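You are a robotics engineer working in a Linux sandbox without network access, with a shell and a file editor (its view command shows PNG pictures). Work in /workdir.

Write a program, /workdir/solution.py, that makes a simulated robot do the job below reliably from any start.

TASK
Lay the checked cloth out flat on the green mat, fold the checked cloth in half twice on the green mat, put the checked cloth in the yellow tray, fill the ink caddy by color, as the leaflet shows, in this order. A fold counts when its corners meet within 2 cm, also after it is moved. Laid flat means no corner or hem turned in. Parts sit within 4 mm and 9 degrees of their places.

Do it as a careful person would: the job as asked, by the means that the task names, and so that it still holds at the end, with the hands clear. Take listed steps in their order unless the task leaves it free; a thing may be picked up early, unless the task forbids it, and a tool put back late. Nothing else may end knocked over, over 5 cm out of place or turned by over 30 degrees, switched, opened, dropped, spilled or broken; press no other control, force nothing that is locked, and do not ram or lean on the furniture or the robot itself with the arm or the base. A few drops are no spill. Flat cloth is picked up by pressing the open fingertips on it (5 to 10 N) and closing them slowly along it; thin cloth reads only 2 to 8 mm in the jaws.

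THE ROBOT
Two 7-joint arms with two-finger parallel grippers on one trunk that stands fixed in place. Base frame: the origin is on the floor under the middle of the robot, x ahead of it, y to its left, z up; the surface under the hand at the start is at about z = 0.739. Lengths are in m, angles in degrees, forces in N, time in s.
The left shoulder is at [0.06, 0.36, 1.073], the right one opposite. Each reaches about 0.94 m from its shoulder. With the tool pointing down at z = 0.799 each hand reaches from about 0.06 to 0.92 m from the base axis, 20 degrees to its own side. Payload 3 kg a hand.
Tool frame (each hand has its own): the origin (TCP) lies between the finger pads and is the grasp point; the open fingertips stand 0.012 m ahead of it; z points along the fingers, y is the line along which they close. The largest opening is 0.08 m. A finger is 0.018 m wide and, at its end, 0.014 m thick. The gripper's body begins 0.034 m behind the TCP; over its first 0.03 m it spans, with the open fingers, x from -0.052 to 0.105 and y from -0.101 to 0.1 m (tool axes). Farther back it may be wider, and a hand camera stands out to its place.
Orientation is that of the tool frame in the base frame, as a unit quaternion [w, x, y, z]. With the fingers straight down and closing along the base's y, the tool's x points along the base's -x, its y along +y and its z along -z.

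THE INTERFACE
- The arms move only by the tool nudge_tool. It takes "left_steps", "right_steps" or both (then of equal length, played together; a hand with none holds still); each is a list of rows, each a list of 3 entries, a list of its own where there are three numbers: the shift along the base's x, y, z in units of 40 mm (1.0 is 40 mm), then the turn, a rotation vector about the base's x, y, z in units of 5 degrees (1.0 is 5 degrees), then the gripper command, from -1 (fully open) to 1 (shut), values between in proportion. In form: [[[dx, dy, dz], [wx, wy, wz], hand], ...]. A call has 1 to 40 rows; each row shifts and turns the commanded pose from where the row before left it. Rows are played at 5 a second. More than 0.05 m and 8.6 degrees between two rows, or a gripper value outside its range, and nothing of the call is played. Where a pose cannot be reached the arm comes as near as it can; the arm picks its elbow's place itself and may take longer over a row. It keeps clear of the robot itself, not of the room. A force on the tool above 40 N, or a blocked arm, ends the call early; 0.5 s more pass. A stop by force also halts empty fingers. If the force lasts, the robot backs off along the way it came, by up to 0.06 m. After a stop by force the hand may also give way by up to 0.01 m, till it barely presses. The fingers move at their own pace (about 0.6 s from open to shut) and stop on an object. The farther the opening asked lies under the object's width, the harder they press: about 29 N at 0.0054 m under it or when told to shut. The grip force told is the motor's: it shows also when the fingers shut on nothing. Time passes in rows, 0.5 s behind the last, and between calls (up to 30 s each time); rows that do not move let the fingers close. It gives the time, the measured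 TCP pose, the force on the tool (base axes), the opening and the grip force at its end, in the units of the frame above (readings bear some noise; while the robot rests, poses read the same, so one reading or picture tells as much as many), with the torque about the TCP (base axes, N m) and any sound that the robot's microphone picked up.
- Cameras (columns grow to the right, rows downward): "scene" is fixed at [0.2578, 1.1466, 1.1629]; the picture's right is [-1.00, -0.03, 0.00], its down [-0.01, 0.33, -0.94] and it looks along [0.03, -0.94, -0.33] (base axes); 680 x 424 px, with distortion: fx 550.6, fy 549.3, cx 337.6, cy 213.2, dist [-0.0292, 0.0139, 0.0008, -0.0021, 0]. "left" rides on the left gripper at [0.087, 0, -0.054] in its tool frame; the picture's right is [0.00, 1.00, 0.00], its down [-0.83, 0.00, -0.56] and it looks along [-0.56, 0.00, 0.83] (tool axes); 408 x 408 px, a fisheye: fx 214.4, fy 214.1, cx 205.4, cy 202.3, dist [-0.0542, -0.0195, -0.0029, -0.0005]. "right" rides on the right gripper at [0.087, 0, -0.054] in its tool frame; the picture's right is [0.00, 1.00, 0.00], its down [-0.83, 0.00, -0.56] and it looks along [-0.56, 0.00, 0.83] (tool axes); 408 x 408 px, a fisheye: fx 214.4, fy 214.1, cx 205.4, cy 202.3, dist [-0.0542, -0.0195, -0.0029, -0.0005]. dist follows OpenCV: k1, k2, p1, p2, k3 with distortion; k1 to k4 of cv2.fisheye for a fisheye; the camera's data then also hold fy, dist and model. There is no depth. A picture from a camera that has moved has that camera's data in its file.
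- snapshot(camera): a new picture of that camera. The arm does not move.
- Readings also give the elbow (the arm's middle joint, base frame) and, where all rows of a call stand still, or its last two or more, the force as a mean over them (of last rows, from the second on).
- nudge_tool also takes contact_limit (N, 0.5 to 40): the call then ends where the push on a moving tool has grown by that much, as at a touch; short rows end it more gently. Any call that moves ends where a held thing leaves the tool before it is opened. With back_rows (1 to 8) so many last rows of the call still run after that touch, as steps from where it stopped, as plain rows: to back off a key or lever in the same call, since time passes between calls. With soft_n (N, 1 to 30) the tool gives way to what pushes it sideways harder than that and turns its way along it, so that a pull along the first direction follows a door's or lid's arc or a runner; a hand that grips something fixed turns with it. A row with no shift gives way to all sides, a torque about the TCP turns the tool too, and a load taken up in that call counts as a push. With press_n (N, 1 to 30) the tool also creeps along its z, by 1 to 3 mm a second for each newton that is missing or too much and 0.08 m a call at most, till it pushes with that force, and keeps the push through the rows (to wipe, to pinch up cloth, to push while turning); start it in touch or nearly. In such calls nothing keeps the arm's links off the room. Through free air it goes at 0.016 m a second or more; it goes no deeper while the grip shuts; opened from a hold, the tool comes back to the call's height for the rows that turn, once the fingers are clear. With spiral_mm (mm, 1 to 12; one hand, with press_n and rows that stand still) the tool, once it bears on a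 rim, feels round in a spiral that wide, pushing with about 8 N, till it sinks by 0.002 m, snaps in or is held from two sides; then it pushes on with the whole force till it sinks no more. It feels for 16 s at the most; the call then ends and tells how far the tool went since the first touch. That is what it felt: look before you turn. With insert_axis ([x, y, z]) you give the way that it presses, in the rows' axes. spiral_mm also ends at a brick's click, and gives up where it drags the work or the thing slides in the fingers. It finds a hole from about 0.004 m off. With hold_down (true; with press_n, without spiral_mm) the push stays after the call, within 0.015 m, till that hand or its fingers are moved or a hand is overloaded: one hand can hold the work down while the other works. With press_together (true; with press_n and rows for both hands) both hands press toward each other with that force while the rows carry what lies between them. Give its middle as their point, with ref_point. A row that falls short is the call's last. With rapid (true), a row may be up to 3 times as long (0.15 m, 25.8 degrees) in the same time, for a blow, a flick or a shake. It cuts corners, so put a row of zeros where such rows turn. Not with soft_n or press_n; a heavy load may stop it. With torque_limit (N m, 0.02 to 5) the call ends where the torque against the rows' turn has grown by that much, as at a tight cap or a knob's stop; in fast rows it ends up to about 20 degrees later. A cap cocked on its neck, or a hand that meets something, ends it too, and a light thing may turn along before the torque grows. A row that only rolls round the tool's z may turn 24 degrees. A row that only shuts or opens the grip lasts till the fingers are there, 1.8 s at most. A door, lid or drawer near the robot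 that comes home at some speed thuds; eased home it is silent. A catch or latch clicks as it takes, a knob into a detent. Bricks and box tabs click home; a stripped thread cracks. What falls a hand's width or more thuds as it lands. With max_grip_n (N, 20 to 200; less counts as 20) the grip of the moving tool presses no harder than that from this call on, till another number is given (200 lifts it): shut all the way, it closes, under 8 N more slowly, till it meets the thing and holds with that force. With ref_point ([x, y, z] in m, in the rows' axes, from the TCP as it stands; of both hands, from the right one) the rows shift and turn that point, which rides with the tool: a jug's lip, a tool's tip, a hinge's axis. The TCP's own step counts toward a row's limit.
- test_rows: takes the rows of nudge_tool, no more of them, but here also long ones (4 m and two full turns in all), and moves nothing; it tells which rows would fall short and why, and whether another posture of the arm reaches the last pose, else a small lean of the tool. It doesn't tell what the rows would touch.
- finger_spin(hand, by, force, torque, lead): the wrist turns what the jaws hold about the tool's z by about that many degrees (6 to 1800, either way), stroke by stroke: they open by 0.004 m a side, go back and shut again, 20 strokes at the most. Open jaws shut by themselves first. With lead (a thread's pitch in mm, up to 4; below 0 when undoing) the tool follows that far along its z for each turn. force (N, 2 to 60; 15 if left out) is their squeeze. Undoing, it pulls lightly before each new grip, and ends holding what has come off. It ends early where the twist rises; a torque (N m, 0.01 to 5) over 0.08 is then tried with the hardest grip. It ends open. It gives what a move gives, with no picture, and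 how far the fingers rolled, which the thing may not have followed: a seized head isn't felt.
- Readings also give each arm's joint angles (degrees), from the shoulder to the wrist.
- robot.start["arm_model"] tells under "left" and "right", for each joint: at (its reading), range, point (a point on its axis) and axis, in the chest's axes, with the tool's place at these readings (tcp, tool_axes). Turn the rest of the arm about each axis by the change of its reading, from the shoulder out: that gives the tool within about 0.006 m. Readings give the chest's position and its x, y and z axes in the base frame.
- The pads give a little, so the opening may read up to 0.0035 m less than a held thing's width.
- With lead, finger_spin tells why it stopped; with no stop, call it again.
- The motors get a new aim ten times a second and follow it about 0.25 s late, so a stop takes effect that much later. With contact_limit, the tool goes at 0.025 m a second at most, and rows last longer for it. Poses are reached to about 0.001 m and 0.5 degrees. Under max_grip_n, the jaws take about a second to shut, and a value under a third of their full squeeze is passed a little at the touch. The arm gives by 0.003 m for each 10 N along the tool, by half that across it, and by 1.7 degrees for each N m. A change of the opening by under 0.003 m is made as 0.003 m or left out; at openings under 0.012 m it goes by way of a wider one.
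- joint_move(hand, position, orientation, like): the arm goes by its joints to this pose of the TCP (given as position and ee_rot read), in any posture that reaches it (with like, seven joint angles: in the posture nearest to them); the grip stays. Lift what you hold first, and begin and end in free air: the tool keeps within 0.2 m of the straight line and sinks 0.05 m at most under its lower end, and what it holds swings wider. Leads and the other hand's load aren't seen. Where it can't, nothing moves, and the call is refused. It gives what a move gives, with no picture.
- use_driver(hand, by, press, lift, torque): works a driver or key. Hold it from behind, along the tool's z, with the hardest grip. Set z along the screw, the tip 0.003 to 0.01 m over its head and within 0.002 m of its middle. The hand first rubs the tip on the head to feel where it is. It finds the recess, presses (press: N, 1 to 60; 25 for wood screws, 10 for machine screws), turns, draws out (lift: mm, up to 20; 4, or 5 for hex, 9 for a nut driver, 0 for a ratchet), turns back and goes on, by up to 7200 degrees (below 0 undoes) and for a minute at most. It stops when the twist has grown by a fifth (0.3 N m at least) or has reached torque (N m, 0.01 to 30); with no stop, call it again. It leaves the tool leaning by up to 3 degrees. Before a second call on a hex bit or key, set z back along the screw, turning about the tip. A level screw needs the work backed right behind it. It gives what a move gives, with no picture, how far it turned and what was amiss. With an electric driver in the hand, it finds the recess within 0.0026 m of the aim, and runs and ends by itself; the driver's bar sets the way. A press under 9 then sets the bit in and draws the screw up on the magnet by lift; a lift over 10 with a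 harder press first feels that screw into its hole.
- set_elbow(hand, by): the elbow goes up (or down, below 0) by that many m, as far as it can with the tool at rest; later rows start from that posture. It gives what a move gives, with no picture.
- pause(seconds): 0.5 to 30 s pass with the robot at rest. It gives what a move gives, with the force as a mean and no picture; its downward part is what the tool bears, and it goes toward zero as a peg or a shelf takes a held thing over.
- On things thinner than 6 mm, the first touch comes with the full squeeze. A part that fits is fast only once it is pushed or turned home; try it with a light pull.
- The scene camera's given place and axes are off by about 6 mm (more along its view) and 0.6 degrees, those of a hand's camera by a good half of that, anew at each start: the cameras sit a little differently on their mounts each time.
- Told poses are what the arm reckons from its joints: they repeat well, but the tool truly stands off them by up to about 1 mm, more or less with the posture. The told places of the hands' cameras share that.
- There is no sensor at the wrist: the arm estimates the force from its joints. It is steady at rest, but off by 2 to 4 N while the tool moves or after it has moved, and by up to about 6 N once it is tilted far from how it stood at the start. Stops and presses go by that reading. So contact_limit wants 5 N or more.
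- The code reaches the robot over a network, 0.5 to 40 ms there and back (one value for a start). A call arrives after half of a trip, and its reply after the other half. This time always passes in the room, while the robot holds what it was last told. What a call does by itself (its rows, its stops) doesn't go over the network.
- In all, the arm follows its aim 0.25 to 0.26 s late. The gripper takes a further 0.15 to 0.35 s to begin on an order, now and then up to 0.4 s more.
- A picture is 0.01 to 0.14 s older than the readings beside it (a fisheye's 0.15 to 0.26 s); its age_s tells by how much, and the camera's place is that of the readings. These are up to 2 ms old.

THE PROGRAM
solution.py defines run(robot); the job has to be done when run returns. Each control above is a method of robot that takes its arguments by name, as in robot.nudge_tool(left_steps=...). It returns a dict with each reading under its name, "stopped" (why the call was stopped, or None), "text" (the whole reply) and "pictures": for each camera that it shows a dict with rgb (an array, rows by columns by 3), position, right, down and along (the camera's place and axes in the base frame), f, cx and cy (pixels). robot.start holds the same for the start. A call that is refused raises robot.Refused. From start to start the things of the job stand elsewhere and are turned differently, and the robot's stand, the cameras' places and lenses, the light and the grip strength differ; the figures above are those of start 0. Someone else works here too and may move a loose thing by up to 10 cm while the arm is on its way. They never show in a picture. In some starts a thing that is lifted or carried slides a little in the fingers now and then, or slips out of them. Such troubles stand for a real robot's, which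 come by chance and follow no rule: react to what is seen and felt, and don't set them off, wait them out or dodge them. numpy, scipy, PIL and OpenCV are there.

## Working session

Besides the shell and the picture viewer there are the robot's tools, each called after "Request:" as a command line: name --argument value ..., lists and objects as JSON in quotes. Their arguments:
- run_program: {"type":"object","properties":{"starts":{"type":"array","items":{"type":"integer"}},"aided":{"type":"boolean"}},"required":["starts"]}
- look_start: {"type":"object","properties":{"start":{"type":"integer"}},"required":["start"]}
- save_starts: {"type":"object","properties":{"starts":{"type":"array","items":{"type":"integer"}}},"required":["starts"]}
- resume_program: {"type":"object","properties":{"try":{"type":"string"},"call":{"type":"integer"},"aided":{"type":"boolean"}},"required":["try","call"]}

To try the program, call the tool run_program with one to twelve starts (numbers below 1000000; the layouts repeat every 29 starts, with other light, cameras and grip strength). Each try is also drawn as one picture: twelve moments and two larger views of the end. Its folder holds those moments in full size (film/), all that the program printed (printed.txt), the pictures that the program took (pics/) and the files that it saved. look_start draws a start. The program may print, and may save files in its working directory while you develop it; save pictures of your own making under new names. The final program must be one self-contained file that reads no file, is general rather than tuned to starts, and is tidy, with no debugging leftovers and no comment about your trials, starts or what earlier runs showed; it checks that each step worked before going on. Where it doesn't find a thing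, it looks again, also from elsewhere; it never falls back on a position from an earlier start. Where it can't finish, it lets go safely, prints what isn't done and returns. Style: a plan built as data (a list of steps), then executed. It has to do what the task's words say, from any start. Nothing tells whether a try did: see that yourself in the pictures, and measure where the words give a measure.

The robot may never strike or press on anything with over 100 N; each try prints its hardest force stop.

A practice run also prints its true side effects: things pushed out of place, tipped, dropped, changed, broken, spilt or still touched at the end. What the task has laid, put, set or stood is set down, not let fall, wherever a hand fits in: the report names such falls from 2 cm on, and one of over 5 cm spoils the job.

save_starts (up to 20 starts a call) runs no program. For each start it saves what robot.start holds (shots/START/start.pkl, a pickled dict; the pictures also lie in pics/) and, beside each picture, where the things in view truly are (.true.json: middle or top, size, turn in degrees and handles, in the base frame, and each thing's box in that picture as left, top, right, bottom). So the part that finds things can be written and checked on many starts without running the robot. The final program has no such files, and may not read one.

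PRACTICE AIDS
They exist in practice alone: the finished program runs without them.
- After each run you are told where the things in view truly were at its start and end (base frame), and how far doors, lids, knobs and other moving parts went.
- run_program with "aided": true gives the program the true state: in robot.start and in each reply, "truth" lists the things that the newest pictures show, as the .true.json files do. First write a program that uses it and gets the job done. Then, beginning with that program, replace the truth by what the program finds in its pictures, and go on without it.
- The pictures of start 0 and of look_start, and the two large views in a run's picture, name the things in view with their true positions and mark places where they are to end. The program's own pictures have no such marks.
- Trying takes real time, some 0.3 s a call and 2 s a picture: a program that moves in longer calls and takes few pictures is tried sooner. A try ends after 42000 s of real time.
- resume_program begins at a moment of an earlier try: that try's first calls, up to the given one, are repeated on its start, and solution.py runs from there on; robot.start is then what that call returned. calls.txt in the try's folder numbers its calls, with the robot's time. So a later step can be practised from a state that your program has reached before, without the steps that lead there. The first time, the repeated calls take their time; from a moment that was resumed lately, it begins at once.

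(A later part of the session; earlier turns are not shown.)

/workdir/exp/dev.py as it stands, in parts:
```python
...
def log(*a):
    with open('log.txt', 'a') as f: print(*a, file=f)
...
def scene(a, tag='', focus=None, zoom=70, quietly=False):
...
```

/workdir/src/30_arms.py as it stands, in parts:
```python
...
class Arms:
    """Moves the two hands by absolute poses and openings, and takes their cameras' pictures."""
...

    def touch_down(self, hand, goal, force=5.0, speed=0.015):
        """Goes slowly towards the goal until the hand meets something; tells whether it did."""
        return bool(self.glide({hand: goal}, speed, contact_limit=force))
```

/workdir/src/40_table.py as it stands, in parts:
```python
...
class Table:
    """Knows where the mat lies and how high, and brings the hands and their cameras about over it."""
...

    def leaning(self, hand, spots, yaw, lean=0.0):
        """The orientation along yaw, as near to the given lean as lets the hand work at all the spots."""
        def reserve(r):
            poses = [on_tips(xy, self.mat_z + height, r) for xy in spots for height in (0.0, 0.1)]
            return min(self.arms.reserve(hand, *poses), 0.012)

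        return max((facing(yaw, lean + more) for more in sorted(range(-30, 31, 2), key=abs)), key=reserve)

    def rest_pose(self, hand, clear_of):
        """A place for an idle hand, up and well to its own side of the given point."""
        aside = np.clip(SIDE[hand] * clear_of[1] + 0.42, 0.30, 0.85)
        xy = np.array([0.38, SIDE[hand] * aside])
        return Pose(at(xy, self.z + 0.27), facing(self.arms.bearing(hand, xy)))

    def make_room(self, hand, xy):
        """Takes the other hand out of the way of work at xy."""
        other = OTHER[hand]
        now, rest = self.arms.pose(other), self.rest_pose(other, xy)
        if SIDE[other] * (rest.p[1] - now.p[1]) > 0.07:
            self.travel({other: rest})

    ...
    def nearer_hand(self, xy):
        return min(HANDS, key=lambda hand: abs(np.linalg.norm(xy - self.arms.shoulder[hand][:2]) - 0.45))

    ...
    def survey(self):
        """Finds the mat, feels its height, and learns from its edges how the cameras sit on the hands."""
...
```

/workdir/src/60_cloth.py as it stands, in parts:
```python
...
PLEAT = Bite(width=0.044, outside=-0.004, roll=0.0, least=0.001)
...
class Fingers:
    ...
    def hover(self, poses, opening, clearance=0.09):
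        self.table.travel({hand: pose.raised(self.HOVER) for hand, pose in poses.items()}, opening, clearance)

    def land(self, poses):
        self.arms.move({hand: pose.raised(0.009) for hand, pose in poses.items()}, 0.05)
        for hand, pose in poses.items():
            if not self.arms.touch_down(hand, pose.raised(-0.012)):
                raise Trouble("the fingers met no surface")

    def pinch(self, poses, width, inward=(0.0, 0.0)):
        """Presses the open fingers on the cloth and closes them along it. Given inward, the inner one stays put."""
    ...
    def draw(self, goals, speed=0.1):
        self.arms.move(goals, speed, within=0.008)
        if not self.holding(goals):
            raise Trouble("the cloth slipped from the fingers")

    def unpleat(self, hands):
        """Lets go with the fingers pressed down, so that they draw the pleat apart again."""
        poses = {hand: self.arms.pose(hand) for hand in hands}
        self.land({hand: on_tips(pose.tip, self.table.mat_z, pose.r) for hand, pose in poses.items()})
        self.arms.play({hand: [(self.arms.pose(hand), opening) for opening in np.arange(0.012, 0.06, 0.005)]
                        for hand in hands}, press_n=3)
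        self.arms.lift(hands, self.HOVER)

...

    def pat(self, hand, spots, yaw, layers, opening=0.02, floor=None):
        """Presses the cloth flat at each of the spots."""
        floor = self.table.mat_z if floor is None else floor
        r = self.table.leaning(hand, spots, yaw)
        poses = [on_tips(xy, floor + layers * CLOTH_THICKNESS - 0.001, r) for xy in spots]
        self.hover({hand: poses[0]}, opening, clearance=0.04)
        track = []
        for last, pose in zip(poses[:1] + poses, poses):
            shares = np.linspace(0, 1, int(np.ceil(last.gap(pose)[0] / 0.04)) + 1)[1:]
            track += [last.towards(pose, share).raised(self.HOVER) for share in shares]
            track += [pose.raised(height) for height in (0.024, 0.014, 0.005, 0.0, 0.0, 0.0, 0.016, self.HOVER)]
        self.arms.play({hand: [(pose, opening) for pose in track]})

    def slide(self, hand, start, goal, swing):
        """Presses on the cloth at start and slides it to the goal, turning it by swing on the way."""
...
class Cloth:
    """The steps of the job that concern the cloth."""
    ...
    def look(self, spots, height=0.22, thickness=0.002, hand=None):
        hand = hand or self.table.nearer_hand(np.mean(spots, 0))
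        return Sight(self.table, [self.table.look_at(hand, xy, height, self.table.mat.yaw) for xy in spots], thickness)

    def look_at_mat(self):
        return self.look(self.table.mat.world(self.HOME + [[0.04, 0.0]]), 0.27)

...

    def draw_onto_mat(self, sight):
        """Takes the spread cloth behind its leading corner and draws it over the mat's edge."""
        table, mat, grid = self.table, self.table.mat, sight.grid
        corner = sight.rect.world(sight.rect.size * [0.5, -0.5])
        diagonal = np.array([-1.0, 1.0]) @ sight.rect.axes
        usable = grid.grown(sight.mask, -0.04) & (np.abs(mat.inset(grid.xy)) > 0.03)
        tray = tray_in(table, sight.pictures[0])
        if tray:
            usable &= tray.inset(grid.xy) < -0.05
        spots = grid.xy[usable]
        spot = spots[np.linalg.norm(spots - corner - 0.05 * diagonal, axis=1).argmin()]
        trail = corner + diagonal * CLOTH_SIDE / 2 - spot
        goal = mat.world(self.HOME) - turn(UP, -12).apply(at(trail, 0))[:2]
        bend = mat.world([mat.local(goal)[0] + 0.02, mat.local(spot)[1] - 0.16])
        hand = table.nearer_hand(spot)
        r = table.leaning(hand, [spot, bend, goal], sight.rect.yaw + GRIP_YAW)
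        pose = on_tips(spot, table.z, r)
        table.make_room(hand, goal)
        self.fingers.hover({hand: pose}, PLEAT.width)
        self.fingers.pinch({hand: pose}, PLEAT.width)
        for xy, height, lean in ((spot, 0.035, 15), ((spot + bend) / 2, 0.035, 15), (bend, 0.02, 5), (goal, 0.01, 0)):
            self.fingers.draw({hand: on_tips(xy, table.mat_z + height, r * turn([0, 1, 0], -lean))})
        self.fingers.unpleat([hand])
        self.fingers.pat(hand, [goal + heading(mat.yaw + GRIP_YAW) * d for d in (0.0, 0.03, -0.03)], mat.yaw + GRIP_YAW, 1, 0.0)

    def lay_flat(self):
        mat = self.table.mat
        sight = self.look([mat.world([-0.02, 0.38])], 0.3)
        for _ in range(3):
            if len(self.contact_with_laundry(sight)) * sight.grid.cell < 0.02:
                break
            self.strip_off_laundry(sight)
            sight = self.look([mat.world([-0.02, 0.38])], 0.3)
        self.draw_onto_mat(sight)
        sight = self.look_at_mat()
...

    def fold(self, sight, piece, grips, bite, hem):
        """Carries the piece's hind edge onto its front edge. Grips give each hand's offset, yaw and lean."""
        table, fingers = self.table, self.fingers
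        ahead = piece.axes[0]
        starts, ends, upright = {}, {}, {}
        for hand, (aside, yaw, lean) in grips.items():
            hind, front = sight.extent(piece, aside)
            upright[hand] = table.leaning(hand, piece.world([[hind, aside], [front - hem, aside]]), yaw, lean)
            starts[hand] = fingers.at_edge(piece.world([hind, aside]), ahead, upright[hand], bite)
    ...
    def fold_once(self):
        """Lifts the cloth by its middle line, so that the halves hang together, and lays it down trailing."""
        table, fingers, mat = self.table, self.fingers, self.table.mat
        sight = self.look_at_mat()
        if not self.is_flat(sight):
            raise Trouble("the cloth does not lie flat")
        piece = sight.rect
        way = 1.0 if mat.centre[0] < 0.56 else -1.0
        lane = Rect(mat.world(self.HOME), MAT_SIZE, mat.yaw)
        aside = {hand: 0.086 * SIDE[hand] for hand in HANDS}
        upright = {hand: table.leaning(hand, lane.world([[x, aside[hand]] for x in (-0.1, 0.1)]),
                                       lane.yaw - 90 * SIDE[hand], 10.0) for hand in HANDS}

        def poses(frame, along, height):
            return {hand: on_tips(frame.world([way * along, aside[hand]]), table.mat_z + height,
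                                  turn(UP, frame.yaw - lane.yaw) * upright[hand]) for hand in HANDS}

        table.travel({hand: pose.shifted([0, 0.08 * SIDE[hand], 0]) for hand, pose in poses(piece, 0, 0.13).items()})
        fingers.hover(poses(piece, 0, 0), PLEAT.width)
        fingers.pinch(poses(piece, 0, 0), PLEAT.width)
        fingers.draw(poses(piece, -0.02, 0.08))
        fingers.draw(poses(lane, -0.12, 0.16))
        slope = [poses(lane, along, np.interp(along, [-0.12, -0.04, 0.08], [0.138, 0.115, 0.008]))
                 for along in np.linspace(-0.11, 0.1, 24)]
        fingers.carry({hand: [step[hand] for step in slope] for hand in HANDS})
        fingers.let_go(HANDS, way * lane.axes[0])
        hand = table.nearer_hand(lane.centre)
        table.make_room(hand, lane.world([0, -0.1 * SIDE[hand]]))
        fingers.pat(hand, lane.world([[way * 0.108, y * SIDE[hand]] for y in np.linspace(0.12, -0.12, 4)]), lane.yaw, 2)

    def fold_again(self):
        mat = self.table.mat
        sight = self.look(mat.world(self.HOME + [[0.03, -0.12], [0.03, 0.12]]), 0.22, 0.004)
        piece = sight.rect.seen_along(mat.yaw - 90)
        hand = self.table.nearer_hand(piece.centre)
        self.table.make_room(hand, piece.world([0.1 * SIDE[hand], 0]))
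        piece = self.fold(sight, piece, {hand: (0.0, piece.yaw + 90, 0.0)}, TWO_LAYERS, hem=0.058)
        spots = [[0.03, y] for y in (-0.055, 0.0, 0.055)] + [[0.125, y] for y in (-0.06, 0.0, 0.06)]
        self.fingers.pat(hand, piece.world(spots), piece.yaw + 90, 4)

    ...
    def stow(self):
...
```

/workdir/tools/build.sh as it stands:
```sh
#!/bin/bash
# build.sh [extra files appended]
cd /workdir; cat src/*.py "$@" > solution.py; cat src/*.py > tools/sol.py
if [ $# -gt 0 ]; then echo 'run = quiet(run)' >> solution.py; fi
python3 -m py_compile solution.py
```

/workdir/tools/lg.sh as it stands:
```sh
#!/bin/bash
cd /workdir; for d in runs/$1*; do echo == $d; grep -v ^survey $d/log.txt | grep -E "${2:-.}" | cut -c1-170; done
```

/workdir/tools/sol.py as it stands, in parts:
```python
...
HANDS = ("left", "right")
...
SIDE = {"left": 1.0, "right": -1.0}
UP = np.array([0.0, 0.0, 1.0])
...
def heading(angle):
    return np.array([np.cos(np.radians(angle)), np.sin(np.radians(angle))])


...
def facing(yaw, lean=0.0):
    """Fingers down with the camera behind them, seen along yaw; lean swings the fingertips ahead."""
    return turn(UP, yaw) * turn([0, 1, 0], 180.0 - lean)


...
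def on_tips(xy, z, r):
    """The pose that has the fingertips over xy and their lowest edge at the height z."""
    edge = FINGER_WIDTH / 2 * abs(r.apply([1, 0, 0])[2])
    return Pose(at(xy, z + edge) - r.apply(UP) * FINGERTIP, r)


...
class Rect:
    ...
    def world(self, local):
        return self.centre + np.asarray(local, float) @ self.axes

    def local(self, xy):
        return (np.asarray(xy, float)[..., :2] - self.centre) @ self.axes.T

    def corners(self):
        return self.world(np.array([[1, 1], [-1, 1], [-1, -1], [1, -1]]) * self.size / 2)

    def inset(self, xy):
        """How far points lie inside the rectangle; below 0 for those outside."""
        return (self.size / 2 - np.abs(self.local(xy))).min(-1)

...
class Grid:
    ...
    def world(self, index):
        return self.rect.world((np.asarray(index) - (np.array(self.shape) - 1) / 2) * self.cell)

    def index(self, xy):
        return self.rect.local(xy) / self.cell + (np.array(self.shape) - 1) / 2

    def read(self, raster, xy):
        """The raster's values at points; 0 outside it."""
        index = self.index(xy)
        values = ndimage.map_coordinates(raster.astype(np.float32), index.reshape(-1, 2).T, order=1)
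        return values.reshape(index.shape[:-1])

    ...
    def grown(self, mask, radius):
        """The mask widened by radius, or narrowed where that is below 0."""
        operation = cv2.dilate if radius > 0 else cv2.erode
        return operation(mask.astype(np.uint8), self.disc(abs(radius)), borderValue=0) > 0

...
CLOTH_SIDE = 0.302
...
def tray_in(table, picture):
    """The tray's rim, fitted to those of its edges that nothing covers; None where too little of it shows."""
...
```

View /workdir/v/a.png

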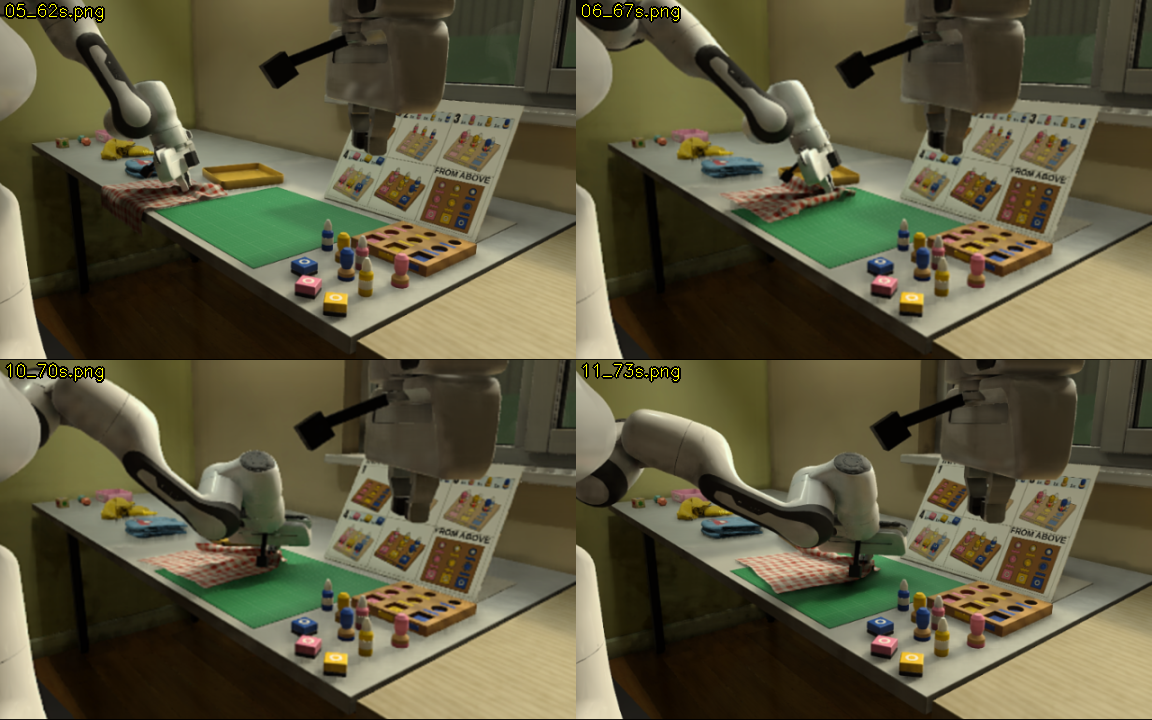

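```bash
cd /workdir && python3 - <<'E'
s=open('src/40_table.py').read()
i=s.index("    def leaning(self");j=s.index("    def rest_pose(self")
s=s[:i]+'''    def shortfall(self, hand, spots, r):
        """How much reach the hand lacks to work at all the spots with this orientation."""
        poses = [on_tips(xy, self.mat_z + height, r) for xy in spots for height in (0.0, 0.1)]
        return max(0.012 - self.arms.reserve(hand, *poses), 0.0)

    def leaning(self, hand, spots, yaw, lean=0.0):
        """The orientation along yaw, as near to the given lean as lets the hand work at all the spots."""
        leans = sorted(range(-40, 23, 2), key=lambda other: abs(other - lean))
        return min((facing(yaw, other) for other in leans), key=lambda r: self.shortfall(hand, spots, r))

    def stance(self, spots, yaws, hands=HANDS):
        """The hand and the orientation, along one of the yaws or against it, that suit work at the spots best."""
        def strain(option):
            hand, r = option
            twist = max(abs(self.arms.twist(hand, on_tips(xy, self.z, r))) for xy in spots)
            distance = np.linalg.norm(np.mean(spots, 0) - self.arms.shoulder[hand][:2])
            return 200 * self.shortfall(hand, spots, r) + 8 * (1 + r.apply(UP)[2]) + (twist / 150) ** 2 + abs(distance - 0.5)

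        return min(((hand, self.leaning(hand, spots, yaw + flip)) for hand, yaw, flip in product(hands, yaws, (0, 180))),
                   key=strain)

'''+s[j:]
open('src/40_table.py','w').write(s)
s=open('src/30_arms.py').read()
s=s.replace('''    def touch_down(''','''    def swing_elbow_out(self, hand):
        """Close to the shoulder, the arm presses steadily only with its elbow low."""
        above = self.state[hand + "_elbow"][2] - self.shoulder[hand][2]
        if np.linalg.norm((self.pose(hand).p - self.shoulder[hand])[:2]) < 0.42 and above > 0.18:
            self.state = self.robot.set_elbow(hand=hand, by=0.16 - above)

    def touch_down(''')
open('src/30_arms.py','w').write(s)
s=open('src/60_cloth.py').read()
s=s.replace('''    def land(self, poses):
''','''    def land(self, poses):
        for hand in poses:
            self.arms.swing_elbow_out(hand)
''')
i=s.index("    def draw_onto_mat(self");j=s.index("    def fold(self")
s=s[:i]+'''    def draw_onto_mat(self, sight):
        """Takes the spread cloth behind its leading corner and draws it past the tray and up onto the mat."""
        table, mat, grid = self.table, self.table.mat, sight.grid
        corner = sight.rect.world(sight.rect.size * [0.5, -0.5])
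        usable = grid.grown(sight.mask, -0.035) & (np.abs(mat.inset(grid.xy)) > (0.0 if GRIP_YAW == 90 else 0.038))
        tray = tray_in(table, sight.pictures[0])
        if tray:
            usable &= tray.inset(grid.xy) < -0.05
        spots = grid.xy[usable]
        spot = spots[np.linalg.norm(spots - corner - np.array([-0.06, 0.045]) @ sight.rect.axes, axis=1).argmin()]
        behind = sight.rect.local(spot) - sight.rect.local(corner)
        goal = mat.world(self.HOME + behind + np.array([0.5, -0.5]) * CLOTH_SIDE - [0.01, 0])
        bend = mat.world([mat.local(spot)[0] + 0.01, mat.local(goal)[1] + 0.06])
        hand, r = table.stance([spot, bend, goal], [mat.yaw + GRIP_YAW])
        pose = on_tips(spot, table.z, r)
        table.make_room(hand, min(spot, goal, key=lambda xy: SIDE[hand] * xy[1]))
        self.fingers.hover({hand: pose}, PLEAT.width)
        self.fingers.pinch({hand: pose}, PLEAT.width)
        for xy, height in ((spot, 0.035), ((spot + bend) / 2, 0.03), (bend, 0.015), (goal, 0.01)):
            self.fingers.draw({hand: on_tips(xy, table.mat_z + height, r)})
            scene(self.arms)
        self.fingers.unpleat([hand])
        self.fingers.pat([goal + heading(mat.yaw + GRIP_YAW) * d for d in (0.03, 0.0, -0.03)], mat.yaw + GRIP_YAW, 1, 0.0)

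    def lay_flat(self):
        mat = self.table.mat
        sight = self.look([mat.world([-0.02, 0.38])], 0.3)
        self.draw_onto_mat(sight)
        sight = self.look_at_mat()
        home = mat.world(self.HOME)
        if mat.inset(sight.rect.corners()).min() < 0.005:
            self.fingers.slide(self.table.nearer_hand(home), sight.rect.centre, home, 1.2 * (mat.yaw - sight.rect.yaw))

'''+s[j:]
s=s.replace("def pat(self, hand, spots,","def pat(self, spots,").replace('''        r = self.table.leaning(hand, spots, yaw)
        poses = [on_tips(xy, floor''','''        hand, r = self.table.stance(spots, [yaw])
        self.table.make_room(hand, min(spots, key=lambda xy: SIDE[hand] * xy[1]))
        poses = [on_tips(xy, floor''')
s=s.replace('''        hand = table.nearer_hand(lane.centre)
        table.make_room(hand, lane.world([0, -0.1 * SIDE[hand]]))
        fingers.pat(hand, lane.world([[way * 0.108, y * SIDE[hand]] for''','''        fingers.pat(lane.world([[way * 0.108, y] for''').replace("self.fingers.pat(hand, piece","self.fingers.pat(piece")
s=s.replace("self.hover({hand: poses[0]}, opening, clearance=0.04)","self.hover({hand: poses[0]}, opening)")
open('src/60_cloth.py','w').write(s)
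E
cat > exp/e21.py <<'E'
START=int(os.getcwd().split('start')[-1])
GRIP_YAW=90 if START<29 else -45
def run(robot):
    a=Arms(robot);t=Table(a);t.survey();c=Cloth(t);log('call',_CALLS)
    c.is_flat=lambda s:s.area>0.085
    c.lay_flat();c.fold_once();c.fold_again();c.stow()
E
tools/build.sh exp/dev.py exp/e21.py
```

```text
(no output)
```

Request:
run_program --starts '[0,3,9,30,32]' --aided true

```text
start 0: the program ran to its end; ended at 233 s after 133 calls; force stops 0; side effects: none; picture: runs/051_start0/film.png
truly, at the start (base frame, m): checked cloth middle [0.328, 0.424, 0.734], its own corners [[0.221, 0.569, 0.667], [0.217, 0.268, 0.691], [0.48, 0.283, 0.742], [0.459, 0.585, 0.74]], 89% lying open; green mat top [0.433, 0.11, 0.741], turned -91.0 degrees; yellow tray top [0.581, 0.479, 0.743], turned -79.0 degrees; pink ink cube middle [0.265, -0.217, 0.75], turned -97.0 degrees; pink dauber middle [0.362, -0.264, 0.765], turned -29.0 degrees; pink ink refill middle [0.402, -0.15, 0.769], turned -87.0 degrees; yellow ink cube middle [0.3, -0.275, 0.75], turned 171.0 degrees; yellow dauber middle [0.316, -0.115, 0.765], turned -15.0 degrees; yellow ink refill middle [0.414, -0.245, 0.769], turned -78.0 degrees; blue ink cube middle [0.259, -0.155, 0.75], turned 32.0 degrees; blue dauber middle [0.318, -0.182, 0.765], turned -92.0 degrees; blue ink refill middle [0.356, -0.317, 0.769], turned -41.0 degrees; ink caddy leaflet middle [0.772, -0.036, 0.872], turned -104.0 degrees; oak ink caddy middle [0.526, -0.216, 0.75], turned -91.0 degrees; yellow tray middle [0.581, 0.479, 0.753], turned -79.0 degrees
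truly, at the end (base frame, m): checked cloth middle [0.573, 0.467, 0.75], its own corners [[0.509, 0.379, 0.753], [0.502, 0.397, 0.754], [0.513, 0.387, 0.747], [0.508, 0.401, 0.755]], 26% lying open; green mat top [0.433, 0.11, 0.741], turned -91.0 degrees; yellow tray top [0.581, 0.479, 0.743], turned -79.0 degrees; pink ink cube middle [0.265, -0.217, 0.75], turned -97.0 degrees; pink dauber middle [0.362, -0.264, 0.765], turned -29.0 degrees; pink ink refill middle [0.402, -0.15, 0.769], turned -87.0 degrees; yellow ink cube middle [0.3, -0.275, 0.75], turned 171.0 degrees; yellow dauber middle [0.316, -0.115, 0.765], turned -15.0 degrees; yellow ink refill middle [0.414, -0.245, 0.769], turned -78.0 degrees; blue ink cube middle [0.259, -0.155, 0.75], turned 32.0 degrees; blue dauber middle [0.318, -0.182, 0.765], turned -92.0 degrees; blue ink refill middle [0.356, -0.317, 0.769], turned -41.0 degrees; yellow tray middle [0.581, 0.479, 0.753], turned -79.0 degrees; folded blue baby t-shirt middle [0.438, 0.704, 0.768]; folded blue baby t-shirt middle [0.432, 0.698, 0.749]; oak ink caddy middle [0.526, -0.216, 0.75], turned -91.0 degrees

start 3: the program ran to its end; ended at 247 s after 146 calls; force stops 0; side effects: none; picture: runs/051_start3/film.png
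truly, at the start (base frame, m): checked cloth middle [0.618, 0.273, 0.731], its own corners [[0.529, 0.449, 0.682], [0.5, 0.151, 0.663], [0.731, 0.099, 0.741], [0.784, 0.397, 0.738]], 86% lying open; green mat top [0.689, -0.094, 0.739], turned -97.0 degrees; yellow tray top [0.88, 0.222, 0.741], turned -109.0 degrees; pink ink cube middle [0.485, -0.4, 0.747], turned -158.0 degrees; pink dauber middle [0.611, -0.484, 0.763], turned 113.0 degrees; pink ink refill middle [0.617, -0.405, 0.767], turned 163.0 degrees; yellow ink cube middle [0.472, -0.463, 0.747], turned 125.0 degrees; yellow dauber middle [0.621, -0.361, 0.763], turned 176.0 degrees; yellow ink refill middle [0.545, -0.464, 0.767], turned 87.0 degrees; blue ink cube middle [0.533, -0.348, 0.747], turned -96.0 degrees; blue dauber middle [0.569, -0.409, 0.763], turned -173.0 degrees; blue ink refill middle [0.641, -0.309, 0.767], turned 3.0 degrees; yellow tray middle [0.88, 0.222, 0.751], turned -109.0 degrees; oak ink caddy middle [0.749, -0.428, 0.748], turned -97.0 degrees
truly, at the end (base frame, m): checked cloth middle [0.854, 0.211, 0.748], its own corners [[0.894, 0.122, 0.76], [0.866, 0.121, 0.775], [0.868, 0.121, 0.776], [0.864, 0.127, 0.774]], 26% lying open; green mat top [0.689, -0.094, 0.739], turned -97.0 degrees; yellow tray top [0.88, 0.222, 0.741], turned -109.0 degrees; pink ink cube middle [0.485, -0.4, 0.747], turned -158.0 degrees; pink dauber middle [0.611, -0.484, 0.763], turned 113.0 degrees; pink ink refill middle [0.617, -0.405, 0.767], turned 163.0 degrees; yellow ink cube middle [0.472, -0.463, 0.747], turned 125.0 degrees; yellow dauber middle [0.621, -0.361, 0.763], turned 176.0 degrees; yellow ink refill middle [0.545, -0.464, 0.767], turned 87.0 degrees; blue ink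 cube middle [0.533, -0.348, 0.747], turned -96.0 degrees; blue dauber middle [0.569, -0.409, 0.763], turned -173.0 degrees; blue ink refill middle [0.641, -0.309, 0.767], turned 3.0 degrees; yellow tray middle [0.88, 0.222, 0.751], turned -109.0 degrees; folded blue baby t-shirt middle [0.753, 0.497, 0.766]; folded blue baby t-shirt middle [0.747, 0.491, 0.746]

start 9: the program ran to its end; ended at 221 s after 130 calls; force stops 0; side effects: none; picture: runs/051_start9/film.png
truly, at the start (base frame, m): checked cloth middle [0.47, 0.434, 0.748], its own corners [[0.359, 0.582, 0.684], [0.361, 0.284, 0.698], [0.622, 0.301, 0.751], [0.596, 0.592, 0.78]], 84% lying open; green mat top [0.583, 0.126, 0.75], turned -89.0 degrees; yellow tray top [0.675, 0.472, 0.752], turned -92.0 degrees; pink ink cube middle [0.425, -0.186, 0.758], turned -110.0 degrees; pink dauber middle [0.496, -0.255, 0.774], turned -93.0 degrees; pink ink refill middle [0.486, -0.195, 0.778], turned -4.0 degrees; yellow ink cube middle [0.438, -0.264, 0.758], turned 162.0 degrees; yellow dauber middle [0.559, -0.132, 0.774], turned -91.0 degrees; yellow ink refill middle [0.503, -0.094, 0.778], turned 106.0 degrees; blue ink cube middle [0.435, -0.12, 0.758], turned 167.0 degrees; blue dauber middle [0.567, -0.188, 0.774], turned 41.0 degrees; blue ink refill middle [0.551, -0.246, 0.778], turned -86.0 degrees; oak ink caddy middle [0.683, -0.198, 0.759], turned -89.0 degrees; yellow tray middle [0.675, 0.472, 0.762], turned -92.0 degrees; ink caddy leaflet middle [0.921, 0.01, 0.88], turned -100.0 degrees
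truly, at the end (base frame, m): checked cloth middle [0.666, 0.46, 0.758], its own corners [[0.74, 0.389, 0.769], [0.719, 0.377, 0.771], [0.719, 0.377, 0.773], [0.717, 0.382, 0.772]], 28% lying open; green mat top [0.583, 0.126, 0.75], turned -89.0 degrees; yellow tray top [0.675, 0.473, 0.752], turned -92.0 degrees; pink ink cube middle [0.425, -0.186, 0.758], turned -110.0 degrees; pink dauber middle [0.496, -0.255, 0.774], turned -93.0 degrees; pink ink refill middle [0.486, -0.195, 0.778], turned -4.0 degrees; yellow ink cube middle [0.438, -0.264, 0.758], turned 162.0 degrees; yellow dauber middle [0.559, -0.132, 0.774], turned -91.0 degrees; yellow ink refill middle [0.503, -0.094, 0.778], turned 106.0 degrees; blue ink cube middle [0.435, -0.12, 0.758], turned 167.0 degrees; blue dauber middle [0.567, -0.188, 0.774], turned 41.0 degrees; blue ink refill middle [0.551, -0.246, 0.778], turned -86.0 degrees; yellow tray middle [0.675, 0.473, 0.762], turned -92.0 degrees; folded blue baby t-shirt middle [0.572, 0.72, 0.776]; folded blue baby t-shirt middle [0.567, 0.714, 0.757]; oak ink caddy middle [0.683, -0.198, 0.759], turned -89.0 degrees

start 30: the program ran to its end; ended at 221 s after 131 calls; force stops 0; side effects: none; picture: runs/051_start30/film.png
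truly, at the start (base frame, m): checked cloth middle [0.368, 0.484, 0.728], its own corners [[0.254, 0.632, 0.669], [0.271, 0.331, 0.674], [0.52, 0.344, 0.736], [0.497, 0.646, 0.734]], 88% lying open; green mat top [0.493, 0.154, 0.735], turned -87.0 degrees; yellow tray top [0.635, 0.49, 0.737], turned -98.0 degrees; pink ink cube middle [0.346, -0.169, 0.744], turned 147.0 degrees; pink dauber middle [0.404, -0.158, 0.759], turned 121.0 degrees; pink ink refill middle [0.468, -0.12, 0.763], turned -83.0 degrees; yellow ink cube middle [0.329, -0.251, 0.744], turned -7.0 degrees; yellow dauber middle [0.39, -0.102, 0.759], turned -155.0 degrees; yellow ink refill middle [0.459, -0.167, 0.763], turned -171.0 degrees; blue ink cube middle [0.456, -0.218, 0.744], turned 49.0 degrees; blue dauber middle [0.397, -0.261, 0.759], turned -72.0 degrees; blue ink refill middle [0.464, -0.279, 0.763], turned -136.0 degrees; oak ink caddy middle [0.605, -0.166, 0.744], turned -87.0 degrees; ink caddy leaflet middle [0.83, 0.01, 0.866], turned -85.0 degrees; yellow tray middle [0.635, 0.49, 0.747], turned -98.0 degrees
truly, at the end (base frame, m): checked cloth middle [0.635, 0.47, 0.743], its own corners [[0.574, 0.394, 0.78], [0.553, 0.407, 0.749], [0.564, 0.405, 0.749], [0.567, 0.425, 0.753]], 26% lying open; green mat top [0.493, 0.154, 0.735], turned -87.0 degrees; yellow tray top [0.635, 0.49, 0.737], turned -98.0 degrees; pink ink cube middle [0.346, -0.169, 0.744], turned 147.0 degrees; pink dauber middle [0.404, -0.158, 0.759], turned 121.0 degrees; pink ink refill middle [0.468, -0.12, 0.763], turned -83.0 degrees; yellow ink cube middle [0.329, -0.251, 0.744], turned -7.0 degrees; yellow dauber middle [0.39, -0.102, 0.759], turned -155.0 degrees; yellow ink refill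 middle [0.459, -0.167, 0.763], turned -171.0 degrees; blue ink cube middle [0.456, -0.218, 0.744], turned 49.0 degrees; blue dauber middle [0.397, -0.261, 0.759], turned -72.0 degrees; blue ink refill middle [0.464, -0.279, 0.763], turned -136.0 degrees; yellow tray middle [0.635, 0.49, 0.747], turned -98.0 degrees; folded blue baby t-shirt middle [0.461, 0.748, 0.762]; folded blue baby t-shirt middle [0.456, 0.741, 0.743]; oak ink caddy middle [0.605, -0.166, 0.744], turned -87.0 degrees

start 32: the program ran to its end; ended at 55 s after 34 calls; force stops 0; side effects: none; picture: runs/051_start32/film.png
truly, at the start (base frame, m): checked cloth middle [0.618, 0.273, 0.731], its own corners [[0.529, 0.449, 0.682], [0.5, 0.151, 0.663], [0.731, 0.099, 0.741], [0.784, 0.397, 0.738]], 86% lying open; green mat top [0.689, -0.094, 0.739], turned -97.0 degrees; yellow tray top [0.88, 0.222, 0.741], turned -109.0 degrees; pink ink cube middle [0.485, -0.4, 0.747], turned -158.0 degrees; pink dauber middle [0.611, -0.484, 0.763], turned 113.0 degrees; pink ink refill middle [0.617, -0.405, 0.767], turned 163.0 degrees; yellow ink cube middle [0.472, -0.463, 0.747], turned 125.0 degrees; yellow dauber middle [0.621, -0.361, 0.763], turned 176.0 degrees; yellow ink refill middle [0.545, -0.464, 0.767], turned 87.0 degrees; blue ink cube middle [0.533, -0.348, 0.747], turned -96.0 degrees; blue dauber middle [0.569, -0.409, 0.763], turned -173.0 degrees; blue ink refill middle [0.641, -0.309, 0.767], turned 3.0 degrees; oak ink caddy middle [0.749, -0.428, 0.748], turned -97.0 degrees; yellow tray middle [0.88, 0.222, 0.751], turned -109.0 degrees; folded blue baby t-shirt middle [0.753, 0.497, 0.766]; folded blue baby t-shirt middle [0.747, 0.491, 0.746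]
truly, at the end (base frame, m): checked cloth middle [0.618, 0.273, 0.731], its own corners [[0.529, 0.449, 0.682], [0.5, 0.151, 0.663], [0.731, 0.099, 0.741], [0.784, 0.397, 0.738]], 86% lying open; green mat top [0.689, -0.094, 0.739], turned -97.0 degrees; yellow tray top [0.88, 0.222, 0.741], turned -109.0 degrees; pink ink cube middle [0.485, -0.4, 0.747], turned -158.0 degrees; pink dauber middle [0.611, -0.484, 0.763], turned 113.0 degrees; pink ink refill middle [0.617, -0.405, 0.767], turned 163.0 degrees; yellow ink cube middle [0.472, -0.463, 0.747], turned 125.0 degrees; yellow dauber middle [0.621, -0.361, 0.763], turned 176.0 degrees; yellow ink refill middle [0.545, -0.464, 0.767], turned 87.0 degrees; blue ink cube middle [0.533, -0.348, 0.747], turned -96.0 degrees; blue dauber middle [0.569, -0.409, 0.763], turned -173.0 degrees; blue ink refill middle [0.641, -0.309, 0.767], turned 3.0 degrees; yellow tray middle [0.88, 0.222, 0.751], turned -109.0 degrees; folded blue baby t-shirt middle [0.747, 0.491, 0.746]; folded blue baby t-shirt middle [0.753, 0.497, 0.766]
CRASH Trouble('a hand cannot reach its goal') [('draw_onto_mat', 867), ('hover', 732), ('travel', 526), ('move', 367)]
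```

```bash
cd /workdir; tools/lg.sh 051 | grep -v "held thing"
```

```text
== runs/051_start0
call [26]
   sight [11] at [-76,308] size [219,295] yaw 3.2 area 0.71 gaps [6,9,2,4]
60 c36 #12 pinch 2.1 sides [264, 302, 253, 299] top 26 0.9
79 c49 #17 unpleat sides [304, 302, 299, 302] top 9 1.0
88 c54 #18 pat sides [304, 302, 299, 301] top 8 1.0
   sight [19] at [-17,25] size [300,301] yaw 2.7 area 1.00 gaps [4,14,6,4]
   sight [20] at [-17,26] size [299,301] yaw 2.8 area 1.00 gaps [5,13,5,4]
119 c70 #21 pinch 2.1 2.1 sides [268, 302, 266, 301] top 36 0.92
131 c76 #22 let_go HALF [[-16, 4, 1], [-13, 2, 1]] top 21 0.53
150 c83 #23 pat HALF [[-16, 4, 1], [-13, 2, 1]] top 13 0.53
   sight [24, 25] at [28,30] size [152,299] yaw -0.4 area 0.51 gaps [4,6,2,3]
168 c95 #26 pinch 5.9 HALF [[-13, 8, 5], [-13, 2, 1]] top 32 0.46
   sight [27] at [46,16] size [159,272] yaw -7.8 area 0.45 gaps [23,45,2,3]
   follow [0,2] -4.3
178 c101 #28 unroll_hem ALL4 3d 35 xy 34 top 31 0.27
195 c107 #29 pat ALL4 3d 34 xy 34 top 21 0.28
   sight [32] at [32,-51] size [156,155] yaw -0.5 area 0.27 gaps [8,0,10,2]
216 c122 #33 pinch 3.2 ALL4 3d 24 xy 24 top 30 0.25
   sight [34] at [133,358] size [146,146] yaw 4.9 area 0.23 gaps [22,5,3,1]
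233 c133 #35 stow ALL4 3d 22 xy 22 top 35 0.26
== runs/051_start3
call [26]
   sight [11] at [-76,351] size [220,294] yaw -2.5 area 0.71 gaps [1,5,9,10]
64 c38 #12 pinch 2.0 sides [259, 302, 220, 294] top 28 0.8
78 c51 #17 unpleat sides [303, 302, 294, 301] top 9 1.0
87 c56 #18 pat sides [303, 302, 295, 299] top 7 1.0
   sight [19] at [-27,18] size [297,300] yaw 2.8 area 0.99 gaps [2,1,1,3]
100 c66 #20 slide sides [302, 300, 294, 300] top 9 1.0
   sight [21] at [-15,30] size [297,302] yaw -0.2 area 1.00 gaps [1,2,4,3]
127 c79 #22 pinch 2.0 2.0 sides [262, 303, 262, 301] top 34 0.9
139 c85 #23 let_go HALF [[8, 4, -2], [-2, 0, -1]] top 16 0.52
158 c92 #24 pat HALF [[9, 3, -2], [-2, -1, -1]] top 12 0.52
   sight [25, 26] at [-58,30] size [150,297] yaw -0.3 area 0.50 gaps [1,5,3,2]
177 c105 #27 pinch 4.3 HALF [[3, 6, -7], [-1, -1, -1]] top 33 0.48
   sight [28] at [-52,2] size [154,248] yaw -3.0 area 0.40 gaps [24,52,0,5]
   follow [4,3] -0.2
188 c111 #29 unroll_hem ALL4 3d 15 xy 14 top 23 0.28
205 c117 #30 pat ALL4 3d 15 xy 13 top 14 0.27
   sight [33] at [-59,-53] size [153,148] yaw -1.5 area 0.25 gaps [3,6,2,2]
230 c135 #34 pinch 2.7 ALL4 3d 16 xy 14 top 39 0.24
   sight [35] at [137,319] size [130,149] yaw -25.9 area 0.20 gaps [4,4,11,35]
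247 c146 #36 stow ALL4 3d 33 xy 30 top 43 0.26
== runs/051_start30
call [25]
   sight [11] at [-76,330] size [219,297] yaw 0.5 area 0.72 gaps [5,3,4,4]
58 c35 #12 pinch 2.1 sides [253, 303, 257, 289] top 27 0.83
72 c48 #17 unpleat sides [303, 303, 296, 295] top 7 1.0
82 c53 #18 pat sides [303, 302, 296, 295] top 7 1.0
   sight [19] at [-21,28] size [299,301] yaw 1.1 area 1.00 gaps [3,13,9,5]
   sight [20] at [-21,28] size [299,299] yaw 1.0 area 0.99 gaps [3,9,5,5]
109 c68 #21 pinch 2.1 2.1 sides [264, 302, 262, 298] top 35 0.9
121 c74 #22 let_go HALF [[-18, 5, 1], [-13, 1, 0]] top 18 0.53
140 c81 #23 pat HALF [[-17, 5, 1], [-13, 1, 0]] top 13 0.54
   sight [24, 25] at [29,29] size [150,298] yaw 0.2 area 0.50 gaps [8,5,2,2]
157 c93 #26 pinch 3.2 HALF [[-13, 13, 0], [-13, 2, 0]] top 35 0.48
   sight [27] at [39,-11] size [156,220] yaw -4.1 area 0.37 gaps [28,11,0,6]
   follow [1,3] -3.8
168 c99 #28 unroll_hem ALL4 3d 38 xy 35 top 26 0.27
185 c105 #29 pat ALL4 3d 35 xy 35 top 22 0.28
   sight [32] at [38,-45] size [152,153] yaw -3.0 area 0.26 gaps [8,1,9,5]
205 c120 #33 pinch 2.1 ALL4 3d 40 xy 37 top 27 0.26
   sight [34] at [159,310] size [144,154] yaw -7.0 area 0.25 gaps [14,2,3,7]
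221 c131 #35 stow ALL4 3d 42 xy 32 top 45 0.26
== runs/051_start32
call [26]
   sight [11] at [-78,351] size [217,291] yaw -2.7 area 0.70 gaps [1,4,8,12]
   !! 52.2 hover.travel.move.glide right hand out of reach, approached as far as the arm can: row 18 (row 18: the arm is stretched; short by 0.004 m and 1.0 degrees)
   !! 53.1 hover.travel.move.glide right hand out of reach, approached as far as the arm can: row 2 (row 2: the arm is stretched; short by 0.025 m and 0.0 degrees)
   !! 54.1 hover.travel.move.glide right hand out of reach, approached as far as the arm can: row 2 (row 2: the arm is stretched; short by 0.019 m and 0.0 degrees)
   !! 55.0 hover.travel.move.glide right hand out of reach, approached as far as the arm can: row 2 (row 2: the arm is stretched; short by 0.008 m and 0.0 degrees)
== runs/051_start9
call [25]
   sight [11] at [-79,306] size [214,296] yaw 2.2 area 0.70 gaps [1,7,2,9]
56 c35 #12 pinch 2.2 sides [262, 300, 246, 294] top 31 0.84
70 c48 #17 unpleat sides [304, 300, 295, 300] top 9 1.0
79 c53 #18 pat sides [304, 300, 296, 300] top 7 1.0
   sight [19] at [-23,28] size [299,301] yaw 1.4 area 0.99 gaps [4,17,11,4]
   sight [20] at [-23,27] size [298,300] yaw 1.2 area 0.99 gaps [4,14,12,4]
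107 c68 #21 pinch 2.2 2.2 sides [266, 300, 262, 301] top 34 0.91
119 c74 #22 let_go HALF [[5, 3, -1], [-3, 0, -1]] top 19 0.52
137 c81 #23 pat HALF [[8, 3, -1], [0, 1, -1]] top 12 0.51
   sight [24, 25] at [-57,31] size [154,298] yaw 0.5 area 0.51 gaps [2,6,2,5]
156 c93 #26 pinch 4.7 HALF [[4, 6, -3], [0, 0, -1]] top 25 0.48
   sight [27] at [-50,-6] size [153,251] yaw -3.8 area 0.42 gaps [9,47,2,5]
   follow [15,4] 1.1
167 c99 #28 unroll_hem ALL4 3d 27 xy 16 top 26 0.27
184 c105 #29 pat ALL4 3d 23 xy 15 top 20 0.27
   sight [32] at [-56,-58] size [154,148] yaw -0.7 area 0.25 gaps [3,4,9,2]
204 c119 #33 pinch 3.4 ALL4 3d 29 xy 23 top 48 0.26
   sight [34] at [84,332] size [153,151] yaw -9.3 area 0.25 gaps [5,10,4,6]
221 c130 #35 stow ALL4 3d 25 xy 24 top 28 0.28
```

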